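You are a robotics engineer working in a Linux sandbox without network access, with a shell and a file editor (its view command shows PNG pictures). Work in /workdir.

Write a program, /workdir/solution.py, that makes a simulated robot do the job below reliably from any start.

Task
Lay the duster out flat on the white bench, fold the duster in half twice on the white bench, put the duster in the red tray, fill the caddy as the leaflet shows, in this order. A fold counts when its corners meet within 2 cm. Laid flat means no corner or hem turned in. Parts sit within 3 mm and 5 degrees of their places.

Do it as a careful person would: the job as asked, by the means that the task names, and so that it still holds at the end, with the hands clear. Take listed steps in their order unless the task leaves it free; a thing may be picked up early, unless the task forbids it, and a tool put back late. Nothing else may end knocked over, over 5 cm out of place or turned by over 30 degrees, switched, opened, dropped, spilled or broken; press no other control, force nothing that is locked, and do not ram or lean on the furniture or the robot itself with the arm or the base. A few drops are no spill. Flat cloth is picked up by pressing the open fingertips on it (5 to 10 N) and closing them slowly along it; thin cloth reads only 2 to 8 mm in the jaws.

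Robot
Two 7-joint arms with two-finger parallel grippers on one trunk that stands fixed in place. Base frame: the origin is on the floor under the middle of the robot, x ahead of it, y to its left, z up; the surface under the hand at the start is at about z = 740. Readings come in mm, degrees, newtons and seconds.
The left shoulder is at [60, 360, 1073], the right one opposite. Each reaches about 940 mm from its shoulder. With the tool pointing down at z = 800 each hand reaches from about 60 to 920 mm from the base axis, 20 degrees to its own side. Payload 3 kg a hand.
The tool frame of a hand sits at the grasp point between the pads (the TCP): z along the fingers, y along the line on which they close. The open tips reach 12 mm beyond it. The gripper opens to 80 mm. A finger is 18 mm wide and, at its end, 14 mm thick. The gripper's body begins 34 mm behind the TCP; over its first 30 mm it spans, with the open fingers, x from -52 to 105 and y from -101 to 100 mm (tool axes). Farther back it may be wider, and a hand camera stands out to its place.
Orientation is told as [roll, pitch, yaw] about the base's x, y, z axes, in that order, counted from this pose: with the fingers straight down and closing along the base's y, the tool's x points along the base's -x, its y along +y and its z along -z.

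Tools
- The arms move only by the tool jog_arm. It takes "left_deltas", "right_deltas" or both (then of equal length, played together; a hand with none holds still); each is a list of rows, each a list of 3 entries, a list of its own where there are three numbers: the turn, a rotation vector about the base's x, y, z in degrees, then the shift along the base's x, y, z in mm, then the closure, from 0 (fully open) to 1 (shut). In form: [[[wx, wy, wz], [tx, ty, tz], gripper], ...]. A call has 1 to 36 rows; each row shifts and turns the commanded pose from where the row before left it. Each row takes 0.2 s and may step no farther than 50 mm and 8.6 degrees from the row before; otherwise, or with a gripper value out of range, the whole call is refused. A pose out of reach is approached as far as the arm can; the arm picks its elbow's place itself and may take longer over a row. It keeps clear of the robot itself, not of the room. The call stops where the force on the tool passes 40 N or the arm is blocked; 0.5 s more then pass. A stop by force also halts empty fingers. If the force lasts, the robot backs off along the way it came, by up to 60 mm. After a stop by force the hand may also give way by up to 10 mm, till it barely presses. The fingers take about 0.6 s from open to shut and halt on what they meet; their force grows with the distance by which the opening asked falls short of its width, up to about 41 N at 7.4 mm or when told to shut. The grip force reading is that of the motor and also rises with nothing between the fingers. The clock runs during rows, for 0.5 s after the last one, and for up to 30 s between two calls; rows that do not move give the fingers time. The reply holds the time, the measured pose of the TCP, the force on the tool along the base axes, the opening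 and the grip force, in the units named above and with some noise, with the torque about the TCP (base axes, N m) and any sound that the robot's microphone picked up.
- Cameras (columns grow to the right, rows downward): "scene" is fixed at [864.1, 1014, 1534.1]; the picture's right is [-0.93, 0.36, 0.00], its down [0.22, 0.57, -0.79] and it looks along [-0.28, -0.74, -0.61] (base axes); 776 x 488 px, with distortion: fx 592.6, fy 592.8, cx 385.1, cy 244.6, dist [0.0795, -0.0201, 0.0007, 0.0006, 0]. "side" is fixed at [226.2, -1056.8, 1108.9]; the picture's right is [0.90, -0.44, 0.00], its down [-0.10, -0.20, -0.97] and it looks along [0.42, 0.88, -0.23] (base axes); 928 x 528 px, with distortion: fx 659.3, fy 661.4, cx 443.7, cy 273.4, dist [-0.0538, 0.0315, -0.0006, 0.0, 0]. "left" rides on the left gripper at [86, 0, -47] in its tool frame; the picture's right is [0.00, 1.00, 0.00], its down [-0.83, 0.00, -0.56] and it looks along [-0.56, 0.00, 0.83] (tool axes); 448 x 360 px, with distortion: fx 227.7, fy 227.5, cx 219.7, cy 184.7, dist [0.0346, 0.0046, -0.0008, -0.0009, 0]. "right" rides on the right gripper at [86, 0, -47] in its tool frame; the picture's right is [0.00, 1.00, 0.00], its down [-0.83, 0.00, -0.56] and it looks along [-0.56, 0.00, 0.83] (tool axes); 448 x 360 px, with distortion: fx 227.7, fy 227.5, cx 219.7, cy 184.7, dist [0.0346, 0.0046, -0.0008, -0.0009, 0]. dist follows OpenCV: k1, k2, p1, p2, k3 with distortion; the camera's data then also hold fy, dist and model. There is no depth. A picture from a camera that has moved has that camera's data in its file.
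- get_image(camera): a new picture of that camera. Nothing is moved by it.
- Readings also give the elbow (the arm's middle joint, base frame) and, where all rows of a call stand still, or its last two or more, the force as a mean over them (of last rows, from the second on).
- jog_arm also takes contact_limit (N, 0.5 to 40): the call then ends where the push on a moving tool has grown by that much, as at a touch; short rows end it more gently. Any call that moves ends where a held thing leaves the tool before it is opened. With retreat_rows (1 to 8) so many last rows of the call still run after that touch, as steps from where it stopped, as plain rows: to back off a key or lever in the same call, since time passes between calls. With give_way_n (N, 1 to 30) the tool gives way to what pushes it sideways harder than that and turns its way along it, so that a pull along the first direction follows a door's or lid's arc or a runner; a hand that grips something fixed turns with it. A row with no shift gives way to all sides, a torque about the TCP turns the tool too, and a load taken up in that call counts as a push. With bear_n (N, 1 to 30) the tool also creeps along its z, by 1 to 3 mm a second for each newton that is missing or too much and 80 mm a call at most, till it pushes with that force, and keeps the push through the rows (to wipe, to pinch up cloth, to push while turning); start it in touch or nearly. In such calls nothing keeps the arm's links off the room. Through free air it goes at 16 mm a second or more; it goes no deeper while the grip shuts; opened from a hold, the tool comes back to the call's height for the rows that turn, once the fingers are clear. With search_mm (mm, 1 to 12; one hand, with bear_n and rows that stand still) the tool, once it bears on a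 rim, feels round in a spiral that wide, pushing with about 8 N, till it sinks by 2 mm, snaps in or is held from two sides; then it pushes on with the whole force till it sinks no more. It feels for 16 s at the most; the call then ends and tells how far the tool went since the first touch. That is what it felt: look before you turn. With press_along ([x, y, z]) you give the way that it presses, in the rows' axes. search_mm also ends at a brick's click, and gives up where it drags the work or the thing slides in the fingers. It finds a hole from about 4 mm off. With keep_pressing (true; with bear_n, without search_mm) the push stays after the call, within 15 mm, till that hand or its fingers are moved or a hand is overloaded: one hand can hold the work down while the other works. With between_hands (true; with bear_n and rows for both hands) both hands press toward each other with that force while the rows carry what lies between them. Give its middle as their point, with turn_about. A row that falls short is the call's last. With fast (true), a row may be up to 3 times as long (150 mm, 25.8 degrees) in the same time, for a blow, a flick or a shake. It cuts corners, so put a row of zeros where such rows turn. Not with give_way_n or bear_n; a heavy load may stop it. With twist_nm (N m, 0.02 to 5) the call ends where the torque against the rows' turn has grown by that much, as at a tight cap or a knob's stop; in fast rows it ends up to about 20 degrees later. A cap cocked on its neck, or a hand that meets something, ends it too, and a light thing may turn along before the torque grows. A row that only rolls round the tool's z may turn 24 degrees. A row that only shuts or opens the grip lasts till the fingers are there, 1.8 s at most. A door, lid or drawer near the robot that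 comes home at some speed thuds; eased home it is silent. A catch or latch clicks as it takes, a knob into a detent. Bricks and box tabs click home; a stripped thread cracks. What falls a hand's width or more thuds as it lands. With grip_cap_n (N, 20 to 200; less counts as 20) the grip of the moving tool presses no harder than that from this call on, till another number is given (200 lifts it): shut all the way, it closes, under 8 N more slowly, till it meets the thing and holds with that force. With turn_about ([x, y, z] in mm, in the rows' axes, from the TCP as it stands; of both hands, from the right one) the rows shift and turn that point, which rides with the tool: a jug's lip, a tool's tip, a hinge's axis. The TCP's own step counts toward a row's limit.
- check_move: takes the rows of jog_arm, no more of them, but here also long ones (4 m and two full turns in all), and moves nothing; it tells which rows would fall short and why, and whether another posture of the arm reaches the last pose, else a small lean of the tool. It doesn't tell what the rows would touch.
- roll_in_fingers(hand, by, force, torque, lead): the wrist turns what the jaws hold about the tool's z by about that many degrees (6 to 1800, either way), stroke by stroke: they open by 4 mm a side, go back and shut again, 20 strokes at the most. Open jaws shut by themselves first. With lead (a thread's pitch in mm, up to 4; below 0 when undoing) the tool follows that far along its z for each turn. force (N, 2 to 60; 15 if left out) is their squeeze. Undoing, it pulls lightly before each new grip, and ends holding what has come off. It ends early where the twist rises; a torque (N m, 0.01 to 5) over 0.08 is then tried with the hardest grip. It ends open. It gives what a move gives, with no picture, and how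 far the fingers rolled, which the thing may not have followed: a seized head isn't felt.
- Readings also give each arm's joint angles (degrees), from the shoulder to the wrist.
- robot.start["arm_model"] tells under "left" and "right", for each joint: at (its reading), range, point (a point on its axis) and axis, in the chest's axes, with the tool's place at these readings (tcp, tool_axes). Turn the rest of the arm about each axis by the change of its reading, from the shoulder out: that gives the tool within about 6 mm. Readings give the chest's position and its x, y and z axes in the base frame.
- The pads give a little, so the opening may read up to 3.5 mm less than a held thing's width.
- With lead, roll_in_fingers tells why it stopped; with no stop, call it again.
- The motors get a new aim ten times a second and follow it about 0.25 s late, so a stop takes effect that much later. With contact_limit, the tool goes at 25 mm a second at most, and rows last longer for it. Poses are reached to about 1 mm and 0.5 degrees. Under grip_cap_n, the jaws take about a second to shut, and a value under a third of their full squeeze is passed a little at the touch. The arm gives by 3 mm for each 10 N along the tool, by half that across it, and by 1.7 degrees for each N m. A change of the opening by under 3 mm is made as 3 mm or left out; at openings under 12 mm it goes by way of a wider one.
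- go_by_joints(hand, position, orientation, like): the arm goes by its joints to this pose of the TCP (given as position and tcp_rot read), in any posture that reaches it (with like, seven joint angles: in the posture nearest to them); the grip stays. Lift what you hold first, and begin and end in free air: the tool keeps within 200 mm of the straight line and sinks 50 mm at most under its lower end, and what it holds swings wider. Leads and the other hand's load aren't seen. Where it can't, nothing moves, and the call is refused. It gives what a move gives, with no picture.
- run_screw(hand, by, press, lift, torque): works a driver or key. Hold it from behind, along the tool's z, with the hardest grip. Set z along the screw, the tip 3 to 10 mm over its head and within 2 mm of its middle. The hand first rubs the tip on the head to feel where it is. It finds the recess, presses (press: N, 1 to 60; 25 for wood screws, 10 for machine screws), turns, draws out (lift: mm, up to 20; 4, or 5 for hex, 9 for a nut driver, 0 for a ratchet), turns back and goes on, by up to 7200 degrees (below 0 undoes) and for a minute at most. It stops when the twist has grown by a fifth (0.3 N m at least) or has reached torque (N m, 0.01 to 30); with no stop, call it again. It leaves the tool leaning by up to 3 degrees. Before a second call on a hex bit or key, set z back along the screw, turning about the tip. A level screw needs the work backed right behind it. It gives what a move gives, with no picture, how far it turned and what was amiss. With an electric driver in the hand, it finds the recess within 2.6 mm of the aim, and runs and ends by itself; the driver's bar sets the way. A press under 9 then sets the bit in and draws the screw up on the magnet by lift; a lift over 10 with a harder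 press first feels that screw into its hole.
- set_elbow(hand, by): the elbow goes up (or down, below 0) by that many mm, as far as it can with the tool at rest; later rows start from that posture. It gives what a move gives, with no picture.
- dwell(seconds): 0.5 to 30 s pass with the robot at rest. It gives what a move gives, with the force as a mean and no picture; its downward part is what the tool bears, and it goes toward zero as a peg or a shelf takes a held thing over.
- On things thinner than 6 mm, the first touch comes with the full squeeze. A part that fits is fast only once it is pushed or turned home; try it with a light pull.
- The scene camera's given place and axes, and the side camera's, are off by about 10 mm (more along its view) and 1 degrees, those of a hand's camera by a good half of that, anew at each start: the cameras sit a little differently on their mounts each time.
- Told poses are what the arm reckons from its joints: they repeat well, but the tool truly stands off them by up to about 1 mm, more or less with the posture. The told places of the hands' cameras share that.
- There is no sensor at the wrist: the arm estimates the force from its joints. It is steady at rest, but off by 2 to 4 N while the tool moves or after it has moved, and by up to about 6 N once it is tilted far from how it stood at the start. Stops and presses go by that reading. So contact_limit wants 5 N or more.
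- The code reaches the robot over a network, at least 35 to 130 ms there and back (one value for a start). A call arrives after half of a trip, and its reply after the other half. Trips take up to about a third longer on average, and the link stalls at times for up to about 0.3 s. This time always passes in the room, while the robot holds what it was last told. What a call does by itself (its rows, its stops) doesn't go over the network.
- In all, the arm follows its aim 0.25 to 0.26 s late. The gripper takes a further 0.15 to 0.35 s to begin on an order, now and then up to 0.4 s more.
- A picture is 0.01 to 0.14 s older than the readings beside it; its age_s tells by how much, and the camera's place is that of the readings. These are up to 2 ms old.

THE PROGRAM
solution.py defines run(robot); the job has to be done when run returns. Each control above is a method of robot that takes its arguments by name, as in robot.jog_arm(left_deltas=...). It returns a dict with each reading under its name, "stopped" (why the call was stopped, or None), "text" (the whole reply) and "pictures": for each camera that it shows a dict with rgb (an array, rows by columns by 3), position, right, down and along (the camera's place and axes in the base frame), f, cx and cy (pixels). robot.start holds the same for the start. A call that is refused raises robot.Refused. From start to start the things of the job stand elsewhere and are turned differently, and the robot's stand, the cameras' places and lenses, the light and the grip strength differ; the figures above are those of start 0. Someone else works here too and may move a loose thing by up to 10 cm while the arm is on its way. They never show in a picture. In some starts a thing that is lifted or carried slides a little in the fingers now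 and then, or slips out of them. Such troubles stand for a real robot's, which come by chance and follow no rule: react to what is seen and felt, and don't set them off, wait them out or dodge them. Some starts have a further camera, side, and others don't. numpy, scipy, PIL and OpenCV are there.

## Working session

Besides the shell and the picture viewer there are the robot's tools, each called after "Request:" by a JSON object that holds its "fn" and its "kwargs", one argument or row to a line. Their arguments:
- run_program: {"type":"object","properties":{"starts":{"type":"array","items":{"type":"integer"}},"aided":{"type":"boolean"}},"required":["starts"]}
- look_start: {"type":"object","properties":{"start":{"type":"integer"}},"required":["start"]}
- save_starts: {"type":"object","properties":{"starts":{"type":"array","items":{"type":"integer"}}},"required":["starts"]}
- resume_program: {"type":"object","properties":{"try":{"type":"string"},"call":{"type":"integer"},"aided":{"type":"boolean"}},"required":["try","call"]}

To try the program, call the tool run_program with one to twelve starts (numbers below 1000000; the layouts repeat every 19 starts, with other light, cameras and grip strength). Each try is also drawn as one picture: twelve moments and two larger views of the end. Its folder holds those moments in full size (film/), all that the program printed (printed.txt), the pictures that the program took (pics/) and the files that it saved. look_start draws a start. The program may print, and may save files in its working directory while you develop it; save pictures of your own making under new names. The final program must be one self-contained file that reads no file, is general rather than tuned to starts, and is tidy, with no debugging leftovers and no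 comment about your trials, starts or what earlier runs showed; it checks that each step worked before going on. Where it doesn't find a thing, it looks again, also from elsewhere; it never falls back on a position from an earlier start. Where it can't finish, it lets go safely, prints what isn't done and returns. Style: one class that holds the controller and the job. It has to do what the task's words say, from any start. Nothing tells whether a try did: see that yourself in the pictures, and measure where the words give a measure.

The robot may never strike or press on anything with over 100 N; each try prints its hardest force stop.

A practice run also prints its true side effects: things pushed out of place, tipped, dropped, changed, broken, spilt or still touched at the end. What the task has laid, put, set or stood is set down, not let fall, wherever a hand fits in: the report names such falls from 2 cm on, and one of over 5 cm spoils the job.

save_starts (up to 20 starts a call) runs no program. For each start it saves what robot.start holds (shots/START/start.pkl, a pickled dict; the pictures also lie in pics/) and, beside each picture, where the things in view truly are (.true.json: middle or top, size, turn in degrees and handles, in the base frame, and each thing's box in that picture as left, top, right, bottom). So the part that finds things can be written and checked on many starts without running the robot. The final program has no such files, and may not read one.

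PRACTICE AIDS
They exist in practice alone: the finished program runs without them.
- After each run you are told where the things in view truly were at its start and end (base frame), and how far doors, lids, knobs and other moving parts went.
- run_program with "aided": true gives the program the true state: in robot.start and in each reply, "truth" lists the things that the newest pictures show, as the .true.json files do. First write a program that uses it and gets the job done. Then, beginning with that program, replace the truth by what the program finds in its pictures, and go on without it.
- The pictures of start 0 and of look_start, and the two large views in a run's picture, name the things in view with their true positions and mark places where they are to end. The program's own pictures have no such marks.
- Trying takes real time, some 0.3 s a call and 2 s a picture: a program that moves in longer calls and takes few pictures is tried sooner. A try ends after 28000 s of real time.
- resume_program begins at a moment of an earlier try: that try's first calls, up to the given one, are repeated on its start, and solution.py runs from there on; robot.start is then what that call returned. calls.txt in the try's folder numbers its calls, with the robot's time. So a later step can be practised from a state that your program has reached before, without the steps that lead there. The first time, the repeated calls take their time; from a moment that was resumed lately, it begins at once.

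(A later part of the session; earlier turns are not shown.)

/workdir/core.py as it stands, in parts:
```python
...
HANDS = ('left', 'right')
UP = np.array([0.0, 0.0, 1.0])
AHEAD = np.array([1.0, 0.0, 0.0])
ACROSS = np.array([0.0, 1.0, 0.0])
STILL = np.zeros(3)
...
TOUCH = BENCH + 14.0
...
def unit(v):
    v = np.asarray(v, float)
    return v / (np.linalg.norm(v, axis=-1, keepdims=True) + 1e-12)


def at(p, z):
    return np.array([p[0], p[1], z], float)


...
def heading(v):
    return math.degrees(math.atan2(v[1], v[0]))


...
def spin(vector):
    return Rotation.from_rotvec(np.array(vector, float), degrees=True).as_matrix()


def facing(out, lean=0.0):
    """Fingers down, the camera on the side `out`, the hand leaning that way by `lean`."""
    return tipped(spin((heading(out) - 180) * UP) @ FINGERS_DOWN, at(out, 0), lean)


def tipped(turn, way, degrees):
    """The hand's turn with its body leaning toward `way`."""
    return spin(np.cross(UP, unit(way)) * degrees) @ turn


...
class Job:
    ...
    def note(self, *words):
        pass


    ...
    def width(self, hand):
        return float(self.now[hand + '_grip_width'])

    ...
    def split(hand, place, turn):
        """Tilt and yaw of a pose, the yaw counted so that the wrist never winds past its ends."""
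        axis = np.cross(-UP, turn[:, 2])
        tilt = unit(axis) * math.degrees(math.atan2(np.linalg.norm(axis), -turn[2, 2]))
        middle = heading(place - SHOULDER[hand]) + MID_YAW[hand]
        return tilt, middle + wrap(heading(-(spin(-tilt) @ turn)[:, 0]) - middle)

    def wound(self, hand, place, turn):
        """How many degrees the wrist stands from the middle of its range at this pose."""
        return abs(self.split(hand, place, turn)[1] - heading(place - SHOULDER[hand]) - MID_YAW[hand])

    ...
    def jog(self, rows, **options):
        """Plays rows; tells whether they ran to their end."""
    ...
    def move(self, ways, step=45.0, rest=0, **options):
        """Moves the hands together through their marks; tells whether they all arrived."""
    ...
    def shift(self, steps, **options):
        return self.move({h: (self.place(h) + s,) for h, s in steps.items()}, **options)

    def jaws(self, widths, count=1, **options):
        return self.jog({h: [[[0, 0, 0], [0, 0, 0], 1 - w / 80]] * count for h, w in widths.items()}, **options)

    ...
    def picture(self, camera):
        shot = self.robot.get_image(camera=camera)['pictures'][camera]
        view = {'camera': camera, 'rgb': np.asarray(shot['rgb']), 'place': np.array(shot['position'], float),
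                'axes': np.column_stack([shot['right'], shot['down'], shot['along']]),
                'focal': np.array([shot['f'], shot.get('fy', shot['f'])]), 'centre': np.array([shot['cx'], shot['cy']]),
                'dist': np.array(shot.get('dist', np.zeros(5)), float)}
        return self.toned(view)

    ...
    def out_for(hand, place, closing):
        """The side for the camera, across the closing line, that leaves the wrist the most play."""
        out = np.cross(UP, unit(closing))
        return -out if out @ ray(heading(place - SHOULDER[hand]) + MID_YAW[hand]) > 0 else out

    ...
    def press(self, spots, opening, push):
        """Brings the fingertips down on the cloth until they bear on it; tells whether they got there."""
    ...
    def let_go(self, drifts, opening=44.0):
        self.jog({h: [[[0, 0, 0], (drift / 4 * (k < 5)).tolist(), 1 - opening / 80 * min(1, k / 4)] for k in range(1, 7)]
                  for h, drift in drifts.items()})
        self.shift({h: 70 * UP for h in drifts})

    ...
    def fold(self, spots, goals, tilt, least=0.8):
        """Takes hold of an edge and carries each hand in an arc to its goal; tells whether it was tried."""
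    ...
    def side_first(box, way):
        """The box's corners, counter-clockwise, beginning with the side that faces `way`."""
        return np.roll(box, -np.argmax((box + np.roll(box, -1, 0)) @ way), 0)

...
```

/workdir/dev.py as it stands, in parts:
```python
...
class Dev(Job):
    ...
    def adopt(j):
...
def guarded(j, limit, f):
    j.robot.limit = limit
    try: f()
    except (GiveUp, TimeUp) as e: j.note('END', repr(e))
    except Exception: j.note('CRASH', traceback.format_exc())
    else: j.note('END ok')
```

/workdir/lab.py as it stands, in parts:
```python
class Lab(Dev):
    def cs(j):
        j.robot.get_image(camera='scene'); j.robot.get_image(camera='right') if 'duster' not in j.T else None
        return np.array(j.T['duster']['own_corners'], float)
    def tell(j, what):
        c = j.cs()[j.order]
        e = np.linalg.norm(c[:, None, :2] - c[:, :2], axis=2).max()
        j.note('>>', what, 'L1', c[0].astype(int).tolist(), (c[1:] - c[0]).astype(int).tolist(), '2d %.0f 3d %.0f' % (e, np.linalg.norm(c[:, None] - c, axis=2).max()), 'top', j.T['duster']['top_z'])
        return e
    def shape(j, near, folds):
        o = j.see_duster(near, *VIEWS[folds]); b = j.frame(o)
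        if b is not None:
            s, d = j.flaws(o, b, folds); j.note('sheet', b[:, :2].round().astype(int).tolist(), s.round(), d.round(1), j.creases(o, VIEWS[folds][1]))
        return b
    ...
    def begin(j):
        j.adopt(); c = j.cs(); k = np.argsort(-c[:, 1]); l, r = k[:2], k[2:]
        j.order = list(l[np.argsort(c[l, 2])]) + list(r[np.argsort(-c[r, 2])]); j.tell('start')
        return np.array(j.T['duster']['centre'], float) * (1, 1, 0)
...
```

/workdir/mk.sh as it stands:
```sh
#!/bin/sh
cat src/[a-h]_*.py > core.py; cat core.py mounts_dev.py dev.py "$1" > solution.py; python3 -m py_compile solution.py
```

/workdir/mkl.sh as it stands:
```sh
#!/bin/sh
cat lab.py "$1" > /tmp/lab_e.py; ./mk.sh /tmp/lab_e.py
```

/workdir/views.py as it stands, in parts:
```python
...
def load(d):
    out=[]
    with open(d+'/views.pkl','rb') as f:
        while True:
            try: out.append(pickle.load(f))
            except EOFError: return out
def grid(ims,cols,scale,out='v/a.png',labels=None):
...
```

```bash
cd /workdir; cp -r src src_ctx9
cat runs/026*/log.txt | head -40; cat views.py; ls runs | tail -5; ls runs/026*
```

```text
[  3 265.8|  19] >> start L1 [373, -45, 741] [[-1, -6, 6], [19, -340, 6], [22, -336, 0]] 2d 341 3d 341 top 754.0
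[  4 267.1|  20] left joints [19.0, -30.0, 1.0, 147.0, 1.0, 63.0, -71.0]
[  4 267.1|  20] right joints [-11.0, 7.0, 28.0, 113.0, 3.0, 84.0, 16.0]
[  6 268.1|  24] TRUE [[373, -45, 741], [395, -381, 741], [392, -385, 747], [372, -51, 747]] top 754.0 open 0.51
[  6 268.1|  24] sheet [[375, -48], [396, -384], [557, -374], [539, -40]] [ 4. -3.  2. -1.] [2.2 3.3 3.3 2.1] 0
[  9 274.1|  36] press {'right': (754.9, -5.0)}
[ 10 275.3|  41] press {'right': (754.7, 0.2)}
[ 12 278.7|  58] >> gathered 37 50 10 4 1.0 0.0 w 2.9
[ 16 282.4|  81] >> refused L1 [374, -45, 741] [[-2, -7, 6], [25, -338, 13], [21, -328, 2]] 2d 339 3d 339 top 757.0
[ 19 287.9|  93] press {'right': (754.9, -2.4)}
[ 21 291.4| 110] >> gathered 37 50 10 4 1.0 0.0 w 2.6
[ 25 295.7| 130] >> refused L1 [374, -46, 741] [[-1, -7, 6], [21, -338, 7], [21, -328, 0]] 2d 339 3d 339 top 759.0
[ 28 301.5| 140] press {'right': (754.8, -4.8)}
[ 29 302.7| 145] press {'right': (754.6, -1.8)}
[ 30 305.8| 160] STOP stopped in row 13 (right hand): the force on the tool passed its limit at 40 N (the readin [ 438. -321.  754.] [-2.1, -0.2, 6.7]
[ 31 306.8| 165] >> gathered 60 80 12 3 1.0 0.0 w 3.4
[ 35 311.1| 187] >> refused L1 [374, -46, 741] [[-1, -7, 6], [17, -326, 0], [14, -312, 0]] 2d 326 3d 326 top 761.0
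[ 38 316.9| 196] press {'right': (755.1, -2.4)}
[ 41 321.2| 213] >> gathered 37 50 10 4 1.0 0.0 w 10.9
[ 45 328.6| 252] >> folded tilt 20 L1 [379, -46, 741] [[-1, -7, 6], [131, -124, 30], [127, -183, 28]] 2d 223 3d 225 top 791.0
[ 46 329.7| 253] left joints [19.0, -30.0, 1.0, 147.0, 0.0, 63.0, -70.0]
[ 46 329.7| 253] right joints [22.0, 17.0, 16.0, 123.0, -26.0, 56.0, 52.0]
[ 48 331.5| 259] TRUE [[379, -46, 741], [506, -229, 769], [510, -170, 771], [378, -53, 747]] top 791.0 open 0.27
[ 48 331.5| 259] sheet [[381, -50], [384, -229], [539, -229], [549, -50]] [ 15. -10.  14.   3.] [ 3.  12.7 17.1  5.8] 2919
[ 51 337.1| 273] press {'right': (756.8, 3.0)}
[ 52 338.4| 279] press {'right': (757.0, 0.9)}
[ 54 341.8| 299] >> gathered 41 50 8 0 1.0 0.0 w 3.1
[ 55 341.8| 304] >> gathered L1 [384, -35, 741] [[0, -6, 4], [119, -134, 44], [100, -175, 51]] 2d 202 3d 208 top 798.0
[ 57 345.9| 333] >> hauled L1 [383, -239, 741] [[0, -4, 5], [116, -70, 37], [97, -191, 52]] 2d 214 3d 220 top 797.0
[ 61 351.3| 353] reopen at [ 458.4 -408.6  757.3] 4.5
[ 64 356.1| 378] >> reopened L1 [384, -239, 741] [[0, -4, 6], [115, -72, 37], [106, -208, 0]] 2d 233 3d 233 top 786.0
[ 65 357.2| 379] left joints [19.0, -30.0, 1.0, 147.0, 0.0, 63.0, -70.0]
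[ 65 357.2| 379] right joints [-18.0, -6.0, 6.0, 155.0, 1.0, 30.0, -11.0]
[ 67 359.0| 383] TRUE [[384, -239, 741], [490, -447, 741], [499, -311, 778], [384, -243, 747]] top 786.0 open 0.28
[ 67 359.0| 383] sheet [[386, -242], [378, -422], [526, -439], [554, -256]] [ 15. -16.  21.   4.] [ 3.3 10.8 21.3  5.9] 2787
[ 67 359.0| 383] END ok
import pickle,glob,sys,numpy as np,cv2
def load(d):
    out=[]
    with open(d+'/views.pkl','rb') as f:
        while True:
            try: out.append(pickle.load(f))
            except EOFError: return out
def grid(ims,cols,scale,out='v/a.png',labels=None):
    T=[]
    for i,im in enumerate(ims):
        im=cv2.resize(np.ascontiguousarray(im),None,fx=scale,fy=scale,interpolation=cv2.INTER_AREA if scale<1 else cv2.INTER_CUBIC)
        if T: im=cv2.resize(im,T[0].shape[1::-1])
        if labels: cv2.putText(im,str(labels[i]),(2,12),0,0.42,(255,0,0),1)
        T.append(im)
    while len(T)%cols: T.append(T[0]*0)
    cv2.imwrite(out,np.vstack([np.hstack(T[i:i+cols]) for i in range(0,len(T),cols)])[:,:,::-1])
if __name__=='__main__':
    ims=[];L=[]
    for d in sys.argv[3:]:
        d,_,sel=d.partition(':'); V=load('runs/'+d)
        if sel and sel[0].isalpha(): V=[v for v in V if v['camera']==sel]
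        elif sel:
            a,b=map(int,sel.split('-')); V=[v for v in V if a<=v['n']<=b]
        ims+=[v['rgb'] for v in V]; L+=['%s %d'%(d[9:],v['n']) for v in V]
    grid(ims,int(sys.argv[1]),float(sys.argv[2]),labels=L)
025_start77
025_start78
025_start79
025_start80
026_start71
calls.txt
film
film.png
log.txt
pics
printed.txt
solution.py
views.pkl
```

```bash
cd /workdir; cat >> lab.py <<'E'
    def nip(j, place, inward, opening, push, dip=0.0, slide=1.0, pics=0, level=0.0, out=None, per=8.3):
        """TCP at place, closing along inward; inner finger stays if slide=1"""
        place = at(place, level + (opening / 2 + 14) * math.sin(math.radians(abs(dip))) - 2.5 * (dip > 0))
        turn = tipped(facing(j.out_for('right', place, inward) if out is None else out), -inward, dip)
        j.press({'right': (place, turn, STILL)}, opening, push)
        n = max(3, round(opening / per)); drift = inward * opening / 2 * slide
        rows = [[[0, 0, 0], (drift / n * (k <= n)).tolist(), min(1.0, 1 - opening / 80 * (1 - k / n))] for k in range(1, n + 4)]
        if pics:
            j.picture('right')
            for part in np.array_split(np.arange(len(rows)), pics):
                j.jog({'right': [rows[k] for k in part]}); j.note('part', j.width('right'), j.place('right').round(1), j.now['right_wrist_force']); j.picture('right')
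        else: j.jog({'right': rows})
        if j.width('right') > 5: j.jaws({'right': 0})
        j.move({'right': (j.place('right') + 20 * UP, None, 1.0)}, rest=1)
        if pics: j.picture('right')
        j.note('>> nipped', opening, push, dip, slide, 'w', j.width('right'))
        return j.width('right')
    def drop(j, inward, opening=50):
        j.shift({'right': -12 * UP}); j.let_go({'right': -inward * opening / 2}, opening)
E
cat > e22.py <<'E'

def go(j):
    half = j.shape(j.begin(), 1)
    nr, fr, fl, nl = j.side_first(half, -ACROSS)
    u, v = unit(nl - nr), unit(fr - nr)     # along the hem, across
    j.nip(nr + u * 12 + v * 14, u, 50, 8, 0, pics=3, out=-v); j.tell('a'); j.drop(u); j.tell('a dropped')
    j.nip(nl - u * 55 + v * 14, -u, 80, 20, 0, pics=3, out=-v); j.tell('b'); j.drop(-u, 80); j.tell('b dropped')
def run(robot):
    j = Lab(robot)
    guarded(j, 900, lambda: go(j))
E
./mkl.sh e22.py
```

```text
(no output)
```

Request:
{"fn": "resume_program", "kwargs": {
  "try": "025_start71",
  "call": 133,
  "aided": true
}}

```text
start 71: the program ran to its end; ended at 307 s after 45 calls; force stops 3, the hardest at 40 N; side effects: kit tray was pushed out of place; picture: runs/027_start71/film.png
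truly, at the start (base frame, mm): duster middle [607.0, -3.0, 762.0], its own corners [[516.0, 66.0, 750.0], [580.0, -25.0, 741.0], [570.0, -127.0, 741.0], [670.0, 80.0, 741.0]], 26% lying open; white bench top [698.0, 50.0, 740.0], turned -90.0 degrees; red tray top [548.0, -275.0, 744.0], turned -90.0 degrees; cleaning caddy middle [620.0, 453.0, 757.0], turned 106.0 degrees; alcohol bottle middle [478.0, 473.0, 792.0], turned 65.0 degrees; swab tube middle [490.0, 606.0, 791.0], turned 148.0 degrees; contact cleaner can middle [523.0, 144.0, 794.0], turned -116.0 degrees; inspection loupe middle [450.0, 317.0, 769.0], turned 26.0 degrees; abrasive block middle [518.0, 225.0, 772.0], turned 93.0 degrees; grease pot middle [440.0, 192.0, 770.0], turned -119.0 degrees; terminal brush middle [653.0, 139.0, 781.0], turned -38.0 degrees; leaflet middle [835.0, 369.0, 873.0], turned -92.0 degrees; red tray middle [548.0, -275.0, 752.0], turned -90.0 degrees
truly, at the end (base frame, mm): duster middle [457.0, -216.0, 744.0], its own corners [[367.0, -94.0, 741.0], [396.0, -365.0, 741.0], [392.0, -354.0, 744.0], [368.0, -109.0, 742.0]], 45% lying open; white bench top [698.0, 50.0, 740.0], turned -90.0 degrees; red tray top [916.0, -395.0, 744.0], turned -90.0 degrees; cleaning caddy middle [620.0, 453.0, 757.0], turned 106.0 degrees; alcohol bottle middle [478.0, 473.0, 792.0], turned 65.0 degrees; swab tube middle [490.0, 606.0, 791.0], turned 148.0 degrees; contact cleaner can middle [523.0, 144.0, 794.0], turned -116.0 degrees; inspection loupe middle [450.0, 317.0, 769.0], turned 26.0 degrees; abrasive block middle [518.0, 225.0, 772.0], turned 93.0 degrees; grease pot middle [440.0, 192.0, 770.0], turned -119.0 degrees; terminal brush middle [653.0, 139.0, 781.0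], turned -38.0 degrees
```

```bash
cd /workdir; d=$(ls runs | tail -1); grep -v joints runs/$d/log.txt; cat > zoom.py <<'E'
import sys,numpy as np
from views import load,grid
V=load('runs/'+sys.argv[1]); a,b=(map(int,sys.argv[4].split('-')) if len(sys.argv)>4 else (0,9999))
V=[v for v in V if v['camera']=='right' and v['tcp'][2]<830 and a<=v['n']<=b]
grid([v['rgb'][150:340,90:350] for v in V],int(sys.argv[2]),float(sys.argv[3]),labels=['%d w%.1f'%(v['n'],v['width']) for v in V])
E
python3 zoom.py $d 5 1.4
```

```text
[  3 265.8|  18] >> start L1 [373, -45, 741] [[-1, -6, 6], [19, -340, 6], [22, -336, 0]] 2d 341 3d 341 top 754.0
[  6 268.1|  23] TRUE [[373, -45, 741], [395, -381, 741], [392, -385, 747], [372, -51, 747]] top 754.0 open 0.51
[  6 268.1|  23] sheet [[375, -48], [396, -384], [557, -374], [539, -40]] [ 4. -4.  1. -1.] [2.5 3.7 3.  2.1] 0
[  9 274.3|  34] press {'right': (754.7, -4.4)}
[ 10 275.3|  38] STOP stopped in row 3 (right hand): the force on the tool passed its limit at 40 N (the reading [ 410. -371.  755.] [-1.1, -0.6, 2.6]
[ 10 275.3|  38] press {'right': (754.6, -5.4)}
[ 11 276.5|  43] press {'right': (754.6, -4.6)}
[ 12 277.6|  48] STOP stopped in row 3 (right hand): the force on the tool passed its limit at 40 N (the reading [ 410. -370.  756.] [-0.7, -0.8, 1.2]
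[ 12 277.6|  48] press {'right': (755.5, -6.8)}
[ 13 278.8|  53] STOP stopped in row 3 (right hand): the force on the tool passed its limit at 40 N (the reading [ 410. -370.  754.] [-0.6, 0.3, 2.4]
[ 15 280.1|  63] part 24.4 [ 410.2 -359.1  754.5] [1.5, -1.5, 5.9]
[ 17 281.5|  72] part 3.9 [ 409.3 -345.8  754.9] [0.1, -1.2, 5.4]
[ 19 282.8|  81] part 3.9 [ 409.3 -345.8  754.9] [0.0, -1.4, 5.9]
[ 22 284.0|  93] >> nipped 50 8 0 1.0 w 3.9
[ 23 284.0|  99] >> a L1 [372, -47, 741] [[-1, -7, 6], [24, -299, 23], [30, -300, 20]] 2d 301 3d 302 top 777.0
[ 27 287.9| 116] >> a dropped L1 [372, -47, 741] [[-1, -7, 6], [21, -305, 3], [25, -316, 0]] 2d 317 3d 317 top 761.0
[ 30 294.8| 126] press {'right': (755.5, -15.3)}
[ 31 296.5| 132] press {'right': (755.1, -2.2)}
[ 33 298.2| 142] part 40.0 [ 394.7 -118.7  755.1] [-1.0, 3.9, 7.0]
[ 35 300.5| 154] part 7.8 [ 395.1 -135.6  755.1] [-0.3, 1.1, 8.3]
[ 37 302.1| 161] part 3.9 [ 395.2 -139.   755.2] [0.4, 3.0, 8.1]
[ 40 303.2| 174] >> nipped 80 20 0 1.0 w 3.9
[ 41 303.2| 180] >> b L1 [375, -119, 741] [[0, -11, 4], [17, -235, 3], [21, -246, 0]] 2d 247 3d 247 top 790.0
[ 45 307.2| 199] >> b dropped L1 [367, -94, 741] [[1, -15, 1], [25, -260, 3], [29, -271, 0]] 2d 273 3d 273 top 776.0
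[ 45 307.2| 199] END ok
```

View /workdir/v/a.png

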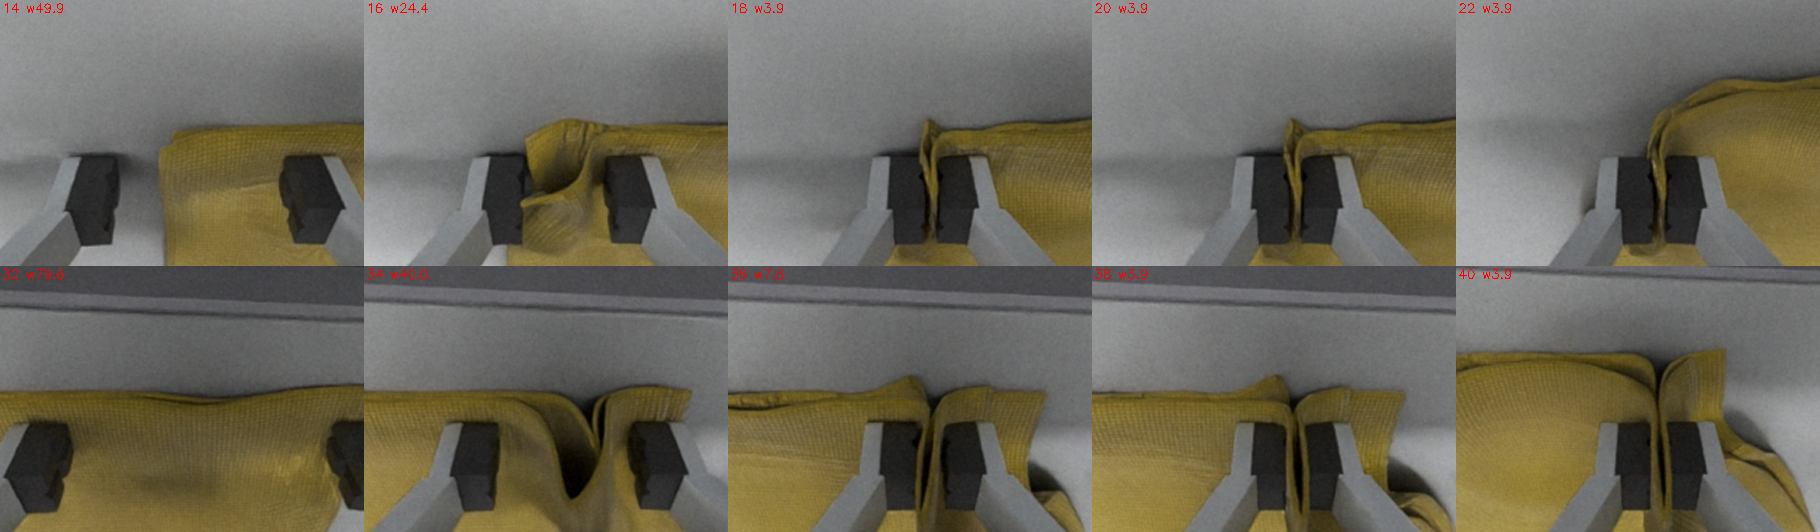

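```bash
cd /workdir; cat > e22.py <<'E'

def go(j):
    half = j.shape(j.begin(), 1)
    nr, fr, fl, nl = j.side_first(half, -ACROSS)
    u, v = unit(nl - nr), unit(fr - nr)     # along the hem, across
    j.nip(nr + u * 12 + v * 65, u, 50, 4, 0, pics=4, out=-v); j.tell('a'); j.drop(u); j.tell('a dropped')
    j.nip(nl - u * 12 + v * 65, -u, 50, 4, 0, pics=4, out=-v); j.tell('b'); j.drop(-u); j.tell('b dropped')
def run(robot):
    j = Lab(robot)
    guarded(j, 900, lambda: go(j))
E
./mkl.sh e22.py
```

```text
(no output)
```

Request:
{"fn": "resume_program", "kwargs": {
  "try": "025_start71",
  "call": 133,
  "aided": true
}}

```text
start 71: the program ran to its end; ended at 302 s after 44 calls; force stops 0; side effects: kit tray was pushed out of place; picture: runs/028_start71/film.png
truly, at the start (base frame, mm): duster middle [607.0, -3.0, 762.0], its own corners [[516.0, 66.0, 750.0], [580.0, -25.0, 741.0], [570.0, -127.0, 741.0], [670.0, 80.0, 741.0]], 26% lying open; white bench top [698.0, 50.0, 740.0], turned -90.0 degrees; red tray top [548.0, -275.0, 744.0], turned -90.0 degrees; cleaning caddy middle [620.0, 453.0, 757.0], turned 106.0 degrees; alcohol bottle middle [478.0, 473.0, 792.0], turned 65.0 degrees; swab tube middle [490.0, 606.0, 791.0], turned 148.0 degrees; contact cleaner can middle [523.0, 144.0, 794.0], turned -116.0 degrees; inspection loupe middle [450.0, 317.0, 769.0], turned 26.0 degrees; abrasive block middle [518.0, 225.0, 772.0], turned 93.0 degrees; grease pot middle [440.0, 192.0, 770.0], turned -119.0 degrees; terminal brush middle [653.0, 139.0, 781.0], turned -38.0 degrees; leaflet middle [835.0, 369.0, 873.0], turned -92.0 degrees; red tray middle [548.0, -275.0, 752.0], turned -90.0 degrees
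truly, at the end (base frame, mm): duster middle [462.0, -211.0, 742.0], its own corners [[382.0, -47.0, 741.0], [395.0, -380.0, 741.0], [396.0, -386.0, 745.0], [378.0, -51.0, 746.0]], 51% lying open; white bench top [698.0, 50.0, 740.0], turned -90.0 degrees; red tray top [916.0, -395.0, 744.0], turned -90.0 degrees; cleaning caddy middle [620.0, 453.0, 757.0], turned 106.0 degrees; alcohol bottle middle [478.0, 473.0, 792.0], turned 65.0 degrees; swab tube middle [490.0, 606.0, 791.0], turned 148.0 degrees; contact cleaner can middle [523.0, 144.0, 794.0], turned -116.0 degrees; inspection loupe middle [450.0, 317.0, 769.0], turned 26.0 degrees; abrasive block middle [518.0, 225.0, 772.0], turned 93.0 degrees; grease pot middle [440.0, 192.0, 770.0], turned -119.0 degrees; terminal brush middle [653.0, 139.0, 781.0], turned -38.0 degrees
```

```bash
cd /workdir; d=$(ls runs | tail -1); grep -v joints runs/$d/log.txt | cut -c1-150; python3 zoom.py $d 6 1.15
```

```text
[  3 265.8|  16] >> start L1 [373, -45, 741] [[-1, -6, 6], [19, -340, 6], [22, -336, 0]] 2d 341 3d 341 top 754.0
[  6 268.1|  21] TRUE [[373, -45, 741], [395, -381, 741], [392, -385, 747], [372, -51, 747]] top 754.0 open 0.51
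[  6 268.1|  21] sheet [[375, -48], [396, -384], [558, -374], [539, -40]] [ 4. -3.  2. -1.] [2.3 3.5 3.2 2. ] 0
[  9 274.1|  33] press {'right': (754.4, -0.9)}
[ 11 275.4|  42] part 23.9 [ 459.2 -355.9  754.7] [-0.9, -1.4, 2.6]
[ 13 277.2|  53] part 7.3 [ 458.4 -347.2  754.5] [0.0, -1.7, 2.7]
[ 15 278.4|  60] part 2.6 [ 458.2 -342.8  754.4] [0.6, 0.1, 4.4]
[ 17 279.5|  68] part 2.6 [ 458.2 -342.7  754.4] [0.6, -0.4, 4.3]
[ 20 280.6|  82] >> nipped 50 4 0 1.0 w 2.6
[ 21 280.6|  88] >> a L1 [373, -49, 741] [[-1, -7, 6], [28, -325, 33], [23, -331, 1]] 2d 332 3d 332 top 776.0
[ 25 284.6| 104] >> a dropped L1 [373, -49, 741] [[-1, -7, 6], [23, -337, 4], [22, -332, 0]] 2d 338 3d 338 top 758.0
[ 28 291.3| 116] press {'right': (754.5, 0.4)}
[ 30 292.7| 126] part 25.0 [442.2 -67.1 754.7] [0.2, 2.5, 3.8]
[ 32 294.4| 138] part 7.3 [443.2 -76.1 754.9] [-1.5, -0.5, 4.8]
[ 34 296.0| 150] part 3.1 [443.6 -79.7 754.7] [-0.5, 2.2, 3.7]
[ 36 297.1| 161] part 3.1 [443.6 -79.7 754.7] [-0.5, 2.3, 3.8]
[ 39 298.3| 175] >> nipped 50 4 0 1.0 w 3.1
[ 40 298.3| 182] >> b L1 [401, -62, 780] [[7, -3, 16], [-5, -324, -35], [-6, -319, -39]] 2d 324 3d 326 top 796.0
[ 44 302.3| 199] >> b dropped L1 [382, -47, 741] [[-4, -4, 5], [14, -339, 4], [13, -333, 0]] 2d 339 3d 339 top 758.0
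[ 44 302.3| 199] END ok
```

View /workdir/v/a.png

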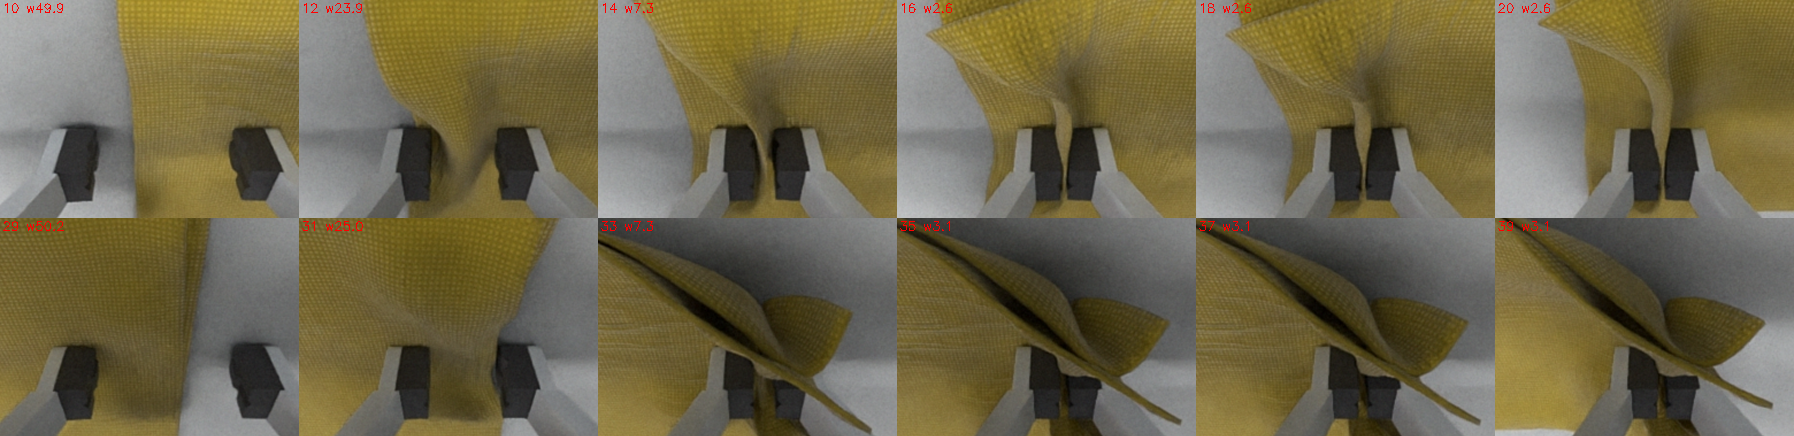

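```bash
cd /workdir; cat >> lab.py <<'E'
    def swing(j, goal, tilt, side=STILL, step=22):
        here, turn = j.place('right'), j.turn('right')
        way = at(goal, 0) - at(here, 0)
        j.move({'right': [(at(here + way * share + side * math.sin(math.pi * share), TOUCH + rise), tipped(turn, way, tilt * max(0.0, 2 * share - 1))) for share, rise in j.arc]}, step)
        j.let_go({'right': unit(way) * 8}, 36); j.tell('folded tilt %d' % tilt)
E
cat > e22.py <<'E'

def go(j):
    half = j.shape(j.begin(), 1)
    nr, fr, fl, nl = j.side_first(half, -ACROSS)
    u, v = unit(nl - nr), unit(fr - nr)     # along the hem, across
    j.nip(nr + u * 10 + v * 18, u, 50, 6, 0, pics=0, out=-v); j.tell('a')
    j.swing(nl - u * 32 + v * 18, 15)
    j.shape(half.mean(0) + u * 83, 2)
def run(robot):
    j = Lab(robot)
    guarded(j, 900, lambda: go(j))
E
./mkl.sh e22.py
```

```text
(no output)
```

Request:
{"fn": "resume_program", "kwargs": {
  "try": "025_start71",
  "call": 133,
  "aided": true
}}

```text
start 71: the program ran to its end; ended at 289 s after 20 calls; force stops 0; side effects: kit tray was pushed out of place; picture: runs/029_start71/film.png
truly, at the start (base frame, mm): duster middle [607.0, -3.0, 762.0], its own corners [[516.0, 66.0, 750.0], [580.0, -25.0, 741.0], [570.0, -127.0, 741.0], [670.0, 80.0, 741.0]], 26% lying open; white bench top [698.0, 50.0, 740.0], turned -90.0 degrees; red tray top [548.0, -275.0, 744.0], turned -90.0 degrees; cleaning caddy middle [620.0, 453.0, 757.0], turned 106.0 degrees; alcohol bottle middle [478.0, 473.0, 792.0], turned 65.0 degrees; swab tube middle [490.0, 606.0, 791.0], turned 148.0 degrees; contact cleaner can middle [523.0, 144.0, 794.0], turned -116.0 degrees; inspection loupe middle [450.0,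 317.0, 769.0], turned 26.0 degrees; abrasive block middle [518.0, 225.0, 772.0], turned 93.0 degrees; grease pot middle [440.0, 192.0, 770.0], turned -119.0 degrees; terminal brush middle [653.0, 139.0, 781.0], turned -38.0 degrees; leaflet middle [835.0, 369.0, 873.0], turned -92.0 degrees; red tray middle [548.0, -275.0, 752.0], turned -90.0 degrees
truly, at the end (base frame, mm): duster middle [449.0, -133.0, 747.0], its own corners [[371.0, -50.0, 741.0], [384.0, -84.0, 764.0], [372.0, -67.0, 763.0], [370.0, -56.0, 747.0]], 26% lying open; white bench top [698.0, 50.0, 740.0], turned -90.0 degrees; red tray top [916.0, -395.0, 744.0], turned -90.0 degrees; cleaning caddy middle [620.0, 453.0, 757.0], turned 106.0 degrees; alcohol bottle middle [478.0, 473.0, 792.0], turned 65.0 degrees; swab tube middle [490.0, 606.0, 791.0], turned 148.0 degrees; contact cleaner can middle [523.0, 144.0, 794.0], turned -116.0 degrees; inspection loupe middle [450.0, 317.0, 769.0], turned 26.0 degrees; abrasive block middle [518.0, 225.0, 772.0], turned 93.0 degrees; grease pot middle [440.0, 192.0, 770.0], turned -119.0 degrees; terminal brush middle [653.0, 139.0, 781.0], turned -38.0 degrees
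```

```bash
cd /workdir; d=$(ls runs | tail -1); grep -v joints runs/$d/log.txt | cut -c1-150; ls runs/$d/film; cat mont.py; python3 views.py 2 1.3 $d
```

```text
[  3 265.8|  18] >> start L1 [373, -45, 741] [[-1, -6, 6], [19, -340, 6], [22, -336, 0]] 2d 341 3d 341 top 754.0
[  6 268.1|  24] TRUE [[373, -45, 741], [395, -381, 741], [392, -385, 747], [372, -51, 747]] top 754.0 open 0.51
[  6 268.1|  24] sheet [[375, -48], [396, -384], [558, -374], [539, -40]] [ 4. -3.  2. -1.] [2.  3.3 3.3 1.7] 2
[  9 274.1|  36] press {'right': (754.8, 0.3)}
[ 12 278.8|  60] >> nipped 50 6 0 1.0 w 3.4
[ 13 278.8|  66] >> a L1 [371, -51, 741] [[-2, -7, 6], [21, -298, 22], [29, -298, 18]] 2d 299 3d 300 top 777.0
[ 17 286.2| 110] >> folded tilt 15 L1 [371, -50, 741] [[-1, -6, 6], [1, -17, 22], [13, -34, 23]] 2d 36 3d 43 top 774.0
[ 20 289.0| 117] TRUE [[371, -50, 741], [384, -84, 764], [372, -67, 763], [370, -56, 747]] top 774.0 open 0.26
[ 20 289.0| 117] sheet [[536, -46], [368, -54], [378, -220], [546, -206]] [ 3.  1.  4. -5.] [1.2 7.  2.2 2. ] 1389
[ 20 289.0| 117] END ok
00_266s.png
01_266s.png
02_266s.png
03_266s.png
04_266s.png
05_266s.png
06_266s.png
07_279s.png
08_279s.png
09_286s.png
10_286s.png
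11_289s.png
import sys, cv2, numpy as np
def mont(files, out, cols=3, scale=1.0, labels=None):
    ims=[cv2.imread(f) if isinstance(f,str) else f for f in files]
    ims=[cv2.resize(i,None,fx=scale,fy=scale,interpolation=cv2.INTER_AREA if scale<1 else cv2.INTER_CUBIC) for i in ims]
    h=max(i.shape[0] for i in ims); w=max(i.shape[1] for i in ims)
    rows=(len(ims)+cols-1)//cols
    M=np.zeros((rows*h,cols*w,3),np.uint8)
    for k,i in enumerate(ims):
        if i.ndim==2: i=cv2.cvtColor(i,cv2.COLOR_GRAY2BGR)
        i=i.copy()
        lab=labels[k] if labels else (files[k].split('/')[-1][:-4] if isinstance(files[k],str) else '')
        cv2.putText(i,str(lab),(4,14),0,0.45,(0,255,255),1)
        M[(k//cols)*h:(k//cols)*h+i.shape[0],(k%cols)*w:(k%cols)*w+i.shape[1]]=i
    cv2.imwrite(out,M)
if __name__=='__main__':
    mont(sys.argv[4:],sys.argv[1],int(sys.argv[2]),float(sys.argv[3]))
```

View /workdir/v/a.png

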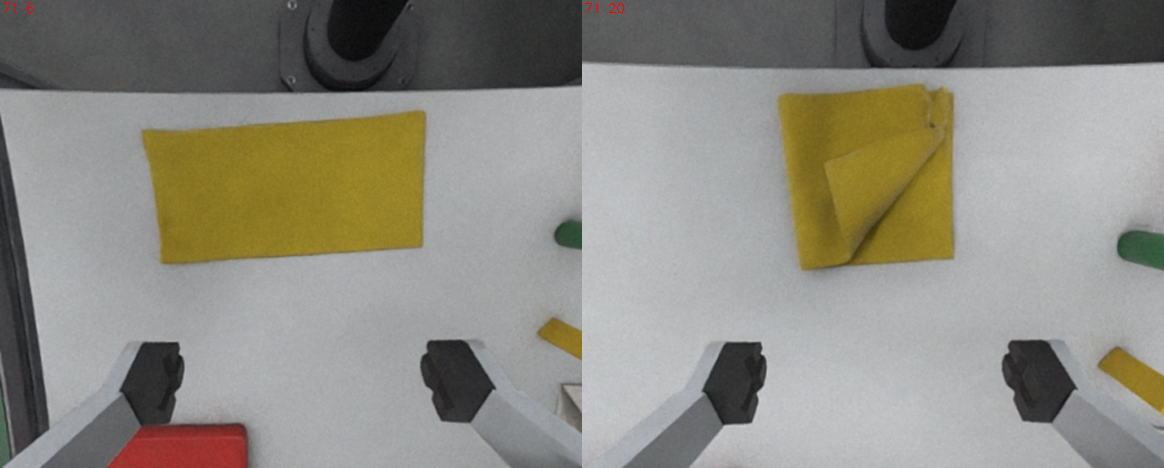

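```bash
cd /workdir; cat >> lab.py <<'E'
    def slew(j, middle, along, goal, angle, push=8, opening=80):
        place = at(middle, 0)
        outs = [np.cross(UP, along) * s for s in (1, -1)]
        out = min(outs, key=lambda o: max(j.wound('right', at(place, TOUCH), facing(o)), j.wound('right', at(goal, TOUCH), spin(angle * UP) @ facing(o))))
        j.press({'right': (place, facing(out), STILL)}, opening, push)
        here = j.place('right')
        rows = j.rows({'right': (at(goal, here[2]), spin(angle * UP) @ j.turn('right'))}, 8, 6)[0]
        j.jog(rows); j.note('slewed', j.place('right').round(1), j.now['right_wrist_force']); j.shift({'right': 70 * UP}); j.tell('slewed')
E
cat > e22.py <<'E'

def go(j):
    half = j.shape(j.begin(), 1)
    nr, fr, fl, nl = j.side_first(half, -ACROSS)
    u, v = unit(nl - nr), unit(fr - nr)     # along the hem, across
    goal = np.array([550.0, -190, 0])
    j.slew(half.mean(0), u, goal, 180 - heading(u))
    j.shape(goal, 0)
def run(robot):
    j = Lab(robot)
    guarded(j, 900, lambda: go(j))
E
./mkl.sh e22.py
```

```text
(no output)
```

Request:
{"fn": "resume_program", "kwargs": {
  "try": "025_start71",
  "call": 133,
  "aided": true
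}}

```text
start 71: the program ran to its end; ended at 290 s after 19 calls; force stops 0; side effects: kit tray was pushed out of place; picture: runs/030_start71/film.png
truly, at the start (base frame, mm): duster middle [607.0, -3.0, 762.0], its own corners [[516.0, 66.0, 750.0], [580.0, -25.0, 741.0], [570.0, -127.0, 741.0], [670.0, 80.0, 741.0]], 26% lying open; white bench top [698.0, 50.0, 740.0], turned -90.0 degrees; red tray top [548.0, -275.0, 744.0], turned -90.0 degrees; cleaning caddy middle [620.0, 453.0, 757.0], turned 106.0 degrees; alcohol bottle middle [478.0, 473.0, 792.0], turned 65.0 degrees; swab tube middle [490.0, 606.0, 791.0], turned 148.0 degrees; contact cleaner can middle [523.0, 144.0, 794.0], turned -116.0 degrees; inspection loupe middle [450.0, 317.0, 769.0], turned 26.0 degrees; abrasive block middle [518.0, 225.0, 772.0], turned 93.0 degrees; grease pot middle [440.0, 192.0, 770.0], turned -119.0 degrees; terminal brush middle [653.0, 139.0, 781.0], turned -38.0 degrees; leaflet middle [835.0, 369.0, 873.0], turned -92.0 degrees; red tray middle [548.0, -275.0, 752.0], turned -90.0 degrees
truly, at the end (base frame, mm): duster middle [548.0, -195.0, 742.0], its own corners [[374.0, -265.0, 741.0], [706.0, -283.0, 741.0], [710.0, -286.0, 747.0], [381.0, -267.0, 747.0]], 51% lying open; white bench top [698.0, 50.0, 740.0], turned -90.0 degrees; red tray top [916.0, -395.0, 744.0], turned -90.0 degrees; cleaning caddy middle [620.0, 453.0, 757.0], turned 106.0 degrees; alcohol bottle middle [478.0, 473.0, 792.0], turned 65.0 degrees; swab tube middle [490.0, 606.0, 791.0], turned 148.0 degrees; contact cleaner can middle [523.0, 144.0, 794.0], turned -116.0 degrees; inspection loupe middle [450.0, 317.0, 769.0], turned 26.0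 degrees; abrasive block middle [518.0, 225.0, 772.0], turned 93.0 degrees; grease pot middle [440.0, 192.0, 770.0], turned -119.0 degrees; terminal brush middle [653.0, 139.0, 781.0], turned -38.0 degrees
```

```bash
cd /workdir; d=$(ls runs | tail -1); grep -v joints runs/$d/log.txt | cut -c1-150; python3 views.py 2 1.2 $d
```

```text
[  3 265.8|  18] >> start L1 [373, -45, 741] [[-1, -6, 6], [19, -340, 6], [22, -336, 0]] 2d 341 3d 341 top 754.0
[  6 268.1|  24] TRUE [[373, -45, 741], [395, -381, 741], [392, -385, 747], [372, -51, 747]] top 754.0 open 0.51
[  6 268.1|  24] sheet [[375, -48], [396, -384], [558, -374], [539, -40]] [ 4. -3.  2. -1.] [2.1 3.3 3.3 1.7] 4
[  9 273.9|  36] press {'right': (754.3, 8.1)}
[ 10 275.1|  42] press {'right': (755.0, -8.4)}
[ 11 276.3|  46] press {'right': (754.5, -1.2)}
[ 12 280.1|  66] slewed [ 550.7 -191.1  754.8] [-1.6, 0.9, 7.0]
[ 14 281.1|  77] >> slewed L1 [374, -265, 741] [[7, -2, 6], [336, -21, 6], [332, -18, 0]] 2d 337 3d 337 top 754.0
[ 17 286.4|  83] right unwound [-7.0, -30.0, -6.0, 147.0, -4.0, 63.0, -100.0]
[ 19 289.8|  89] TRUE [[374, -265, 741], [706, -283, 741], [710, -286, 747], [381, -267, 747]] top 754.0 open 0.51
[ 19 289.8|  89] sheet [[375, -266], [709, -283], [722, -121], [387, -101]] [   1. -170.    2. -168.] [2.9 3.1 2.4 1.8] 0
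[ 19 289.8|  89] END ok
```

View /workdir/v/a.png

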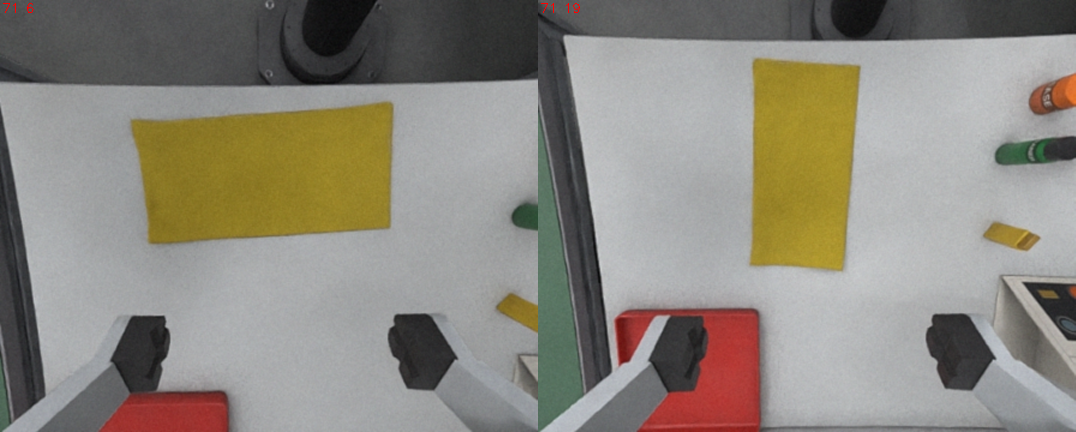

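```bash
cd /workdir; head -3 runs/030_start71/calls.txt; tail -3 runs/030_start71/calls.txt; cat >> lab.py <<'E'
    def both(j, half, leans, margin=13, inset=4, short=25, tilt=15, push=8, opening=50, way=1):
        box = j.side_first(half, way * AHEAD)
        held, goals = (box[[1, 0]], box[[2, 3]]) if way > 0 else (box[[0, 1]], box[[3, 2]])
        inward, along = unit(goals.sum(0) - held.sum(0)), unit(held[0] - held[1])
        goals = goals - inward * (inset + short) + [-along * margin, along * margin]
        for lean in leans:
            spots = {h: (p - s * along * margin + inward * inset, facing(s * along, lean), inward * 25) for h, p, s in zip(HANDS, held, (1, -1))}
            j.tilt = tilt
            j.note('both', lean, margin, inset, short, tilt)
            if j.fold(spots, dict(zip(HANDS, goals)), tilt): break
        j.tell('folded')
        return j.shape(half.mean(0) + inward * 83, 2)
    def start(j, order=None):
        j.adopt(); c = j.cs(); j.order = order or list(np.argsort(c[:, 2])); j.tell('start')
        return np.array(j.T['duster']['centre'], float) * (1, 1, 0)
E
cat > e22.py <<'E'

def go(j):
    half = j.shape(j.start([0, 3, 2, 1]), 0)
    j.both(half, (0, 5, 10, 15, 20))
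def run(robot):
    j = Lab(robot)
    guarded(j, 900, lambda: go(j))
E
./mkl.sh e22.py
```

```text
1 1.2 s jog_arm
2 3.9 s jog_arm
3 4.0 s get_image
150 286.4 s go_by_joints
151 289.8 s jog_arm
152 289.9 s get_image
```

Request:
{"fn": "resume_program", "kwargs": {
  "try": "030_start71",
  "call": 152,
  "aided": true
}}

```text
start 71: the program ran to its end; ended at 318 s after 27 calls; force stops 0; side effects: kit tray was pushed out of place; picture: runs/031_start71/film.png
truly, at the start (base frame, mm): duster middle [607.0, -3.0, 762.0], its own corners [[516.0, 66.0, 750.0], [580.0, -25.0, 741.0], [570.0, -127.0, 741.0], [670.0, 80.0, 741.0]], 26% lying open; white bench top [698.0, 50.0, 740.0], turned -90.0 degrees; red tray top [548.0, -275.0, 744.0], turned -90.0 degrees; cleaning caddy middle [620.0, 453.0, 757.0], turned 106.0 degrees; alcohol bottle middle [478.0, 473.0, 792.0], turned 65.0 degrees; swab tube middle [490.0, 606.0, 791.0], turned 148.0 degrees; contact cleaner can middle [523.0, 144.0, 794.0], turned -116.0 degrees; inspection loupe middle [450.0, 317.0, 769.0], turned 26.0 degrees; abrasive block middle [518.0, 225.0, 772.0], turned 93.0 degrees; grease pot middle [440.0, 192.0, 770.0], turned -119.0 degrees; terminal brush middle [653.0, 139.0, 781.0], turned -38.0 degrees; leaflet middle [835.0, 369.0, 873.0], turned -92.0 degrees; red tray middle [548.0, -275.0, 752.0], turned -90.0 degrees
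truly, at the end (base frame, mm): duster middle [551.0, -196.0, 743.0], its own corners [[376.0, -266.0, 741.0], [705.0, -284.0, 741.0], [707.0, -281.0, 754.0], [393.0, -273.0, 746.0]], 50% lying open; white bench top [698.0, 50.0, 740.0], turned -90.0 degrees; red tray top [916.0, -395.0, 744.0], turned -90.0 degrees; cleaning caddy middle [620.0, 453.0, 757.0], turned 106.0 degrees; alcohol bottle middle [478.0, 473.0, 792.0], turned 65.0 degrees; swab tube middle [490.0, 606.0, 791.0], turned 148.0 degrees; contact cleaner can middle [523.0, 144.0, 794.0], turned -116.0 degrees; inspection loupe middle [450.0, 317.0, 769.0], turned 26.0 degrees; abrasive block middle [518.0, 225.0, 772.0], turned 93.0 degrees; grease pot middle [440.0, 192.0, 770.0], turned -119.0 degrees; terminal brush middle [653.0, 139.0, 781.0], turned -38.0 degrees
```

```bash
cd /workdir; d=$(ls runs | tail -1); grep -v joints runs/$d/log.txt | cut -c1-190; python3 views.py 2 1.2 $d
```

```text
[  3 289.9|  17] >> start L1 [374, -265, 741] [[7, -2, 6], [336, -21, 6], [332, -18, 0]] 2d 337 3d 337 top 754.0
[  6 292.1|  23] TRUE [[374, -265, 741], [706, -283, 741], [710, -286, 747], [381, -267, 747]] top 754.0 open 0.51
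[  6 292.1|  23] sheet [[375, -266], [709, -283], [721, -121], [387, -101]] [   1. -171.    2. -167.] [2.9 3.2 2.4 2.2] 0
[  6 292.1|  23] both 0 13 4 25 15
[  7 292.1|  24] NOREACH left hand would fall short: row 3, 4 (row 3: the arm is stretched; short by 103.0 mm and 0.0 degrees; another posture of the arm reaches the last pose)
[  7 292.1|  24] both 5 13 4 25 15
[  8 292.1|  25] NOREACH left hand would fall short: row 3, 4 (row 3: the arm is stretched; short by 12.0 mm and 0.0 degrees; another posture of the arm reaches the last pose)
[  8 292.1|  25] both 10 13 4 25 15
[  9 292.1|  26] FOLDING 2 tilt 15 {'left': [415.0, -116.0], 'right': [405.0, -255.0]}
[ 12 299.1|  34] SHORT {'left': ([715.0, -133.0, 776.0], [716.0, -134.0, 752.0]), 'right': ([706.0, -270.0, 770.0], [706.0, -270.0, 752.0])} ['row 1 (row 1: the arm is stretched; short by 6.
[ 12 299.1|  34] press {'left': (776.3, -7.9), 'right': (770.4, -6.8)}
[ 13 300.3|  36] press {'left': (772.4, -7.9), 'right': (767.0, -6.7)}
[ 14 301.6|  37] press {'left': (769.7, -7.6), 'right': (765.0, -7.1)}
[ 15 303.0|  39] press {'left': (766.7, -7.9), 'right': (761.5, -5.5)}
[ 18 307.8|  61] pinched {'left': 0.0, 'right': 2.3} ()
[ 22 311.6|  78] >> folded L1 [376, -266, 741] [[17, -7, 5], [331, -15, 13], [329, -18, 0]] 2d 331 3d 332 top 759.0
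[ 27 317.9|  91] TRUE [[376, -266, 741], [705, -284, 741], [707, -281, 754], [393, -273, 746]] top 759.0 open 0.5
[ 27 317.9|  91] sheet [[381, -268], [705, -282], [718, -123], [391, -103]] [160.  -6. 162.   1.] [4.6 4.9 7.  4.1] 28
[ 27 317.9|  91] END ok
```

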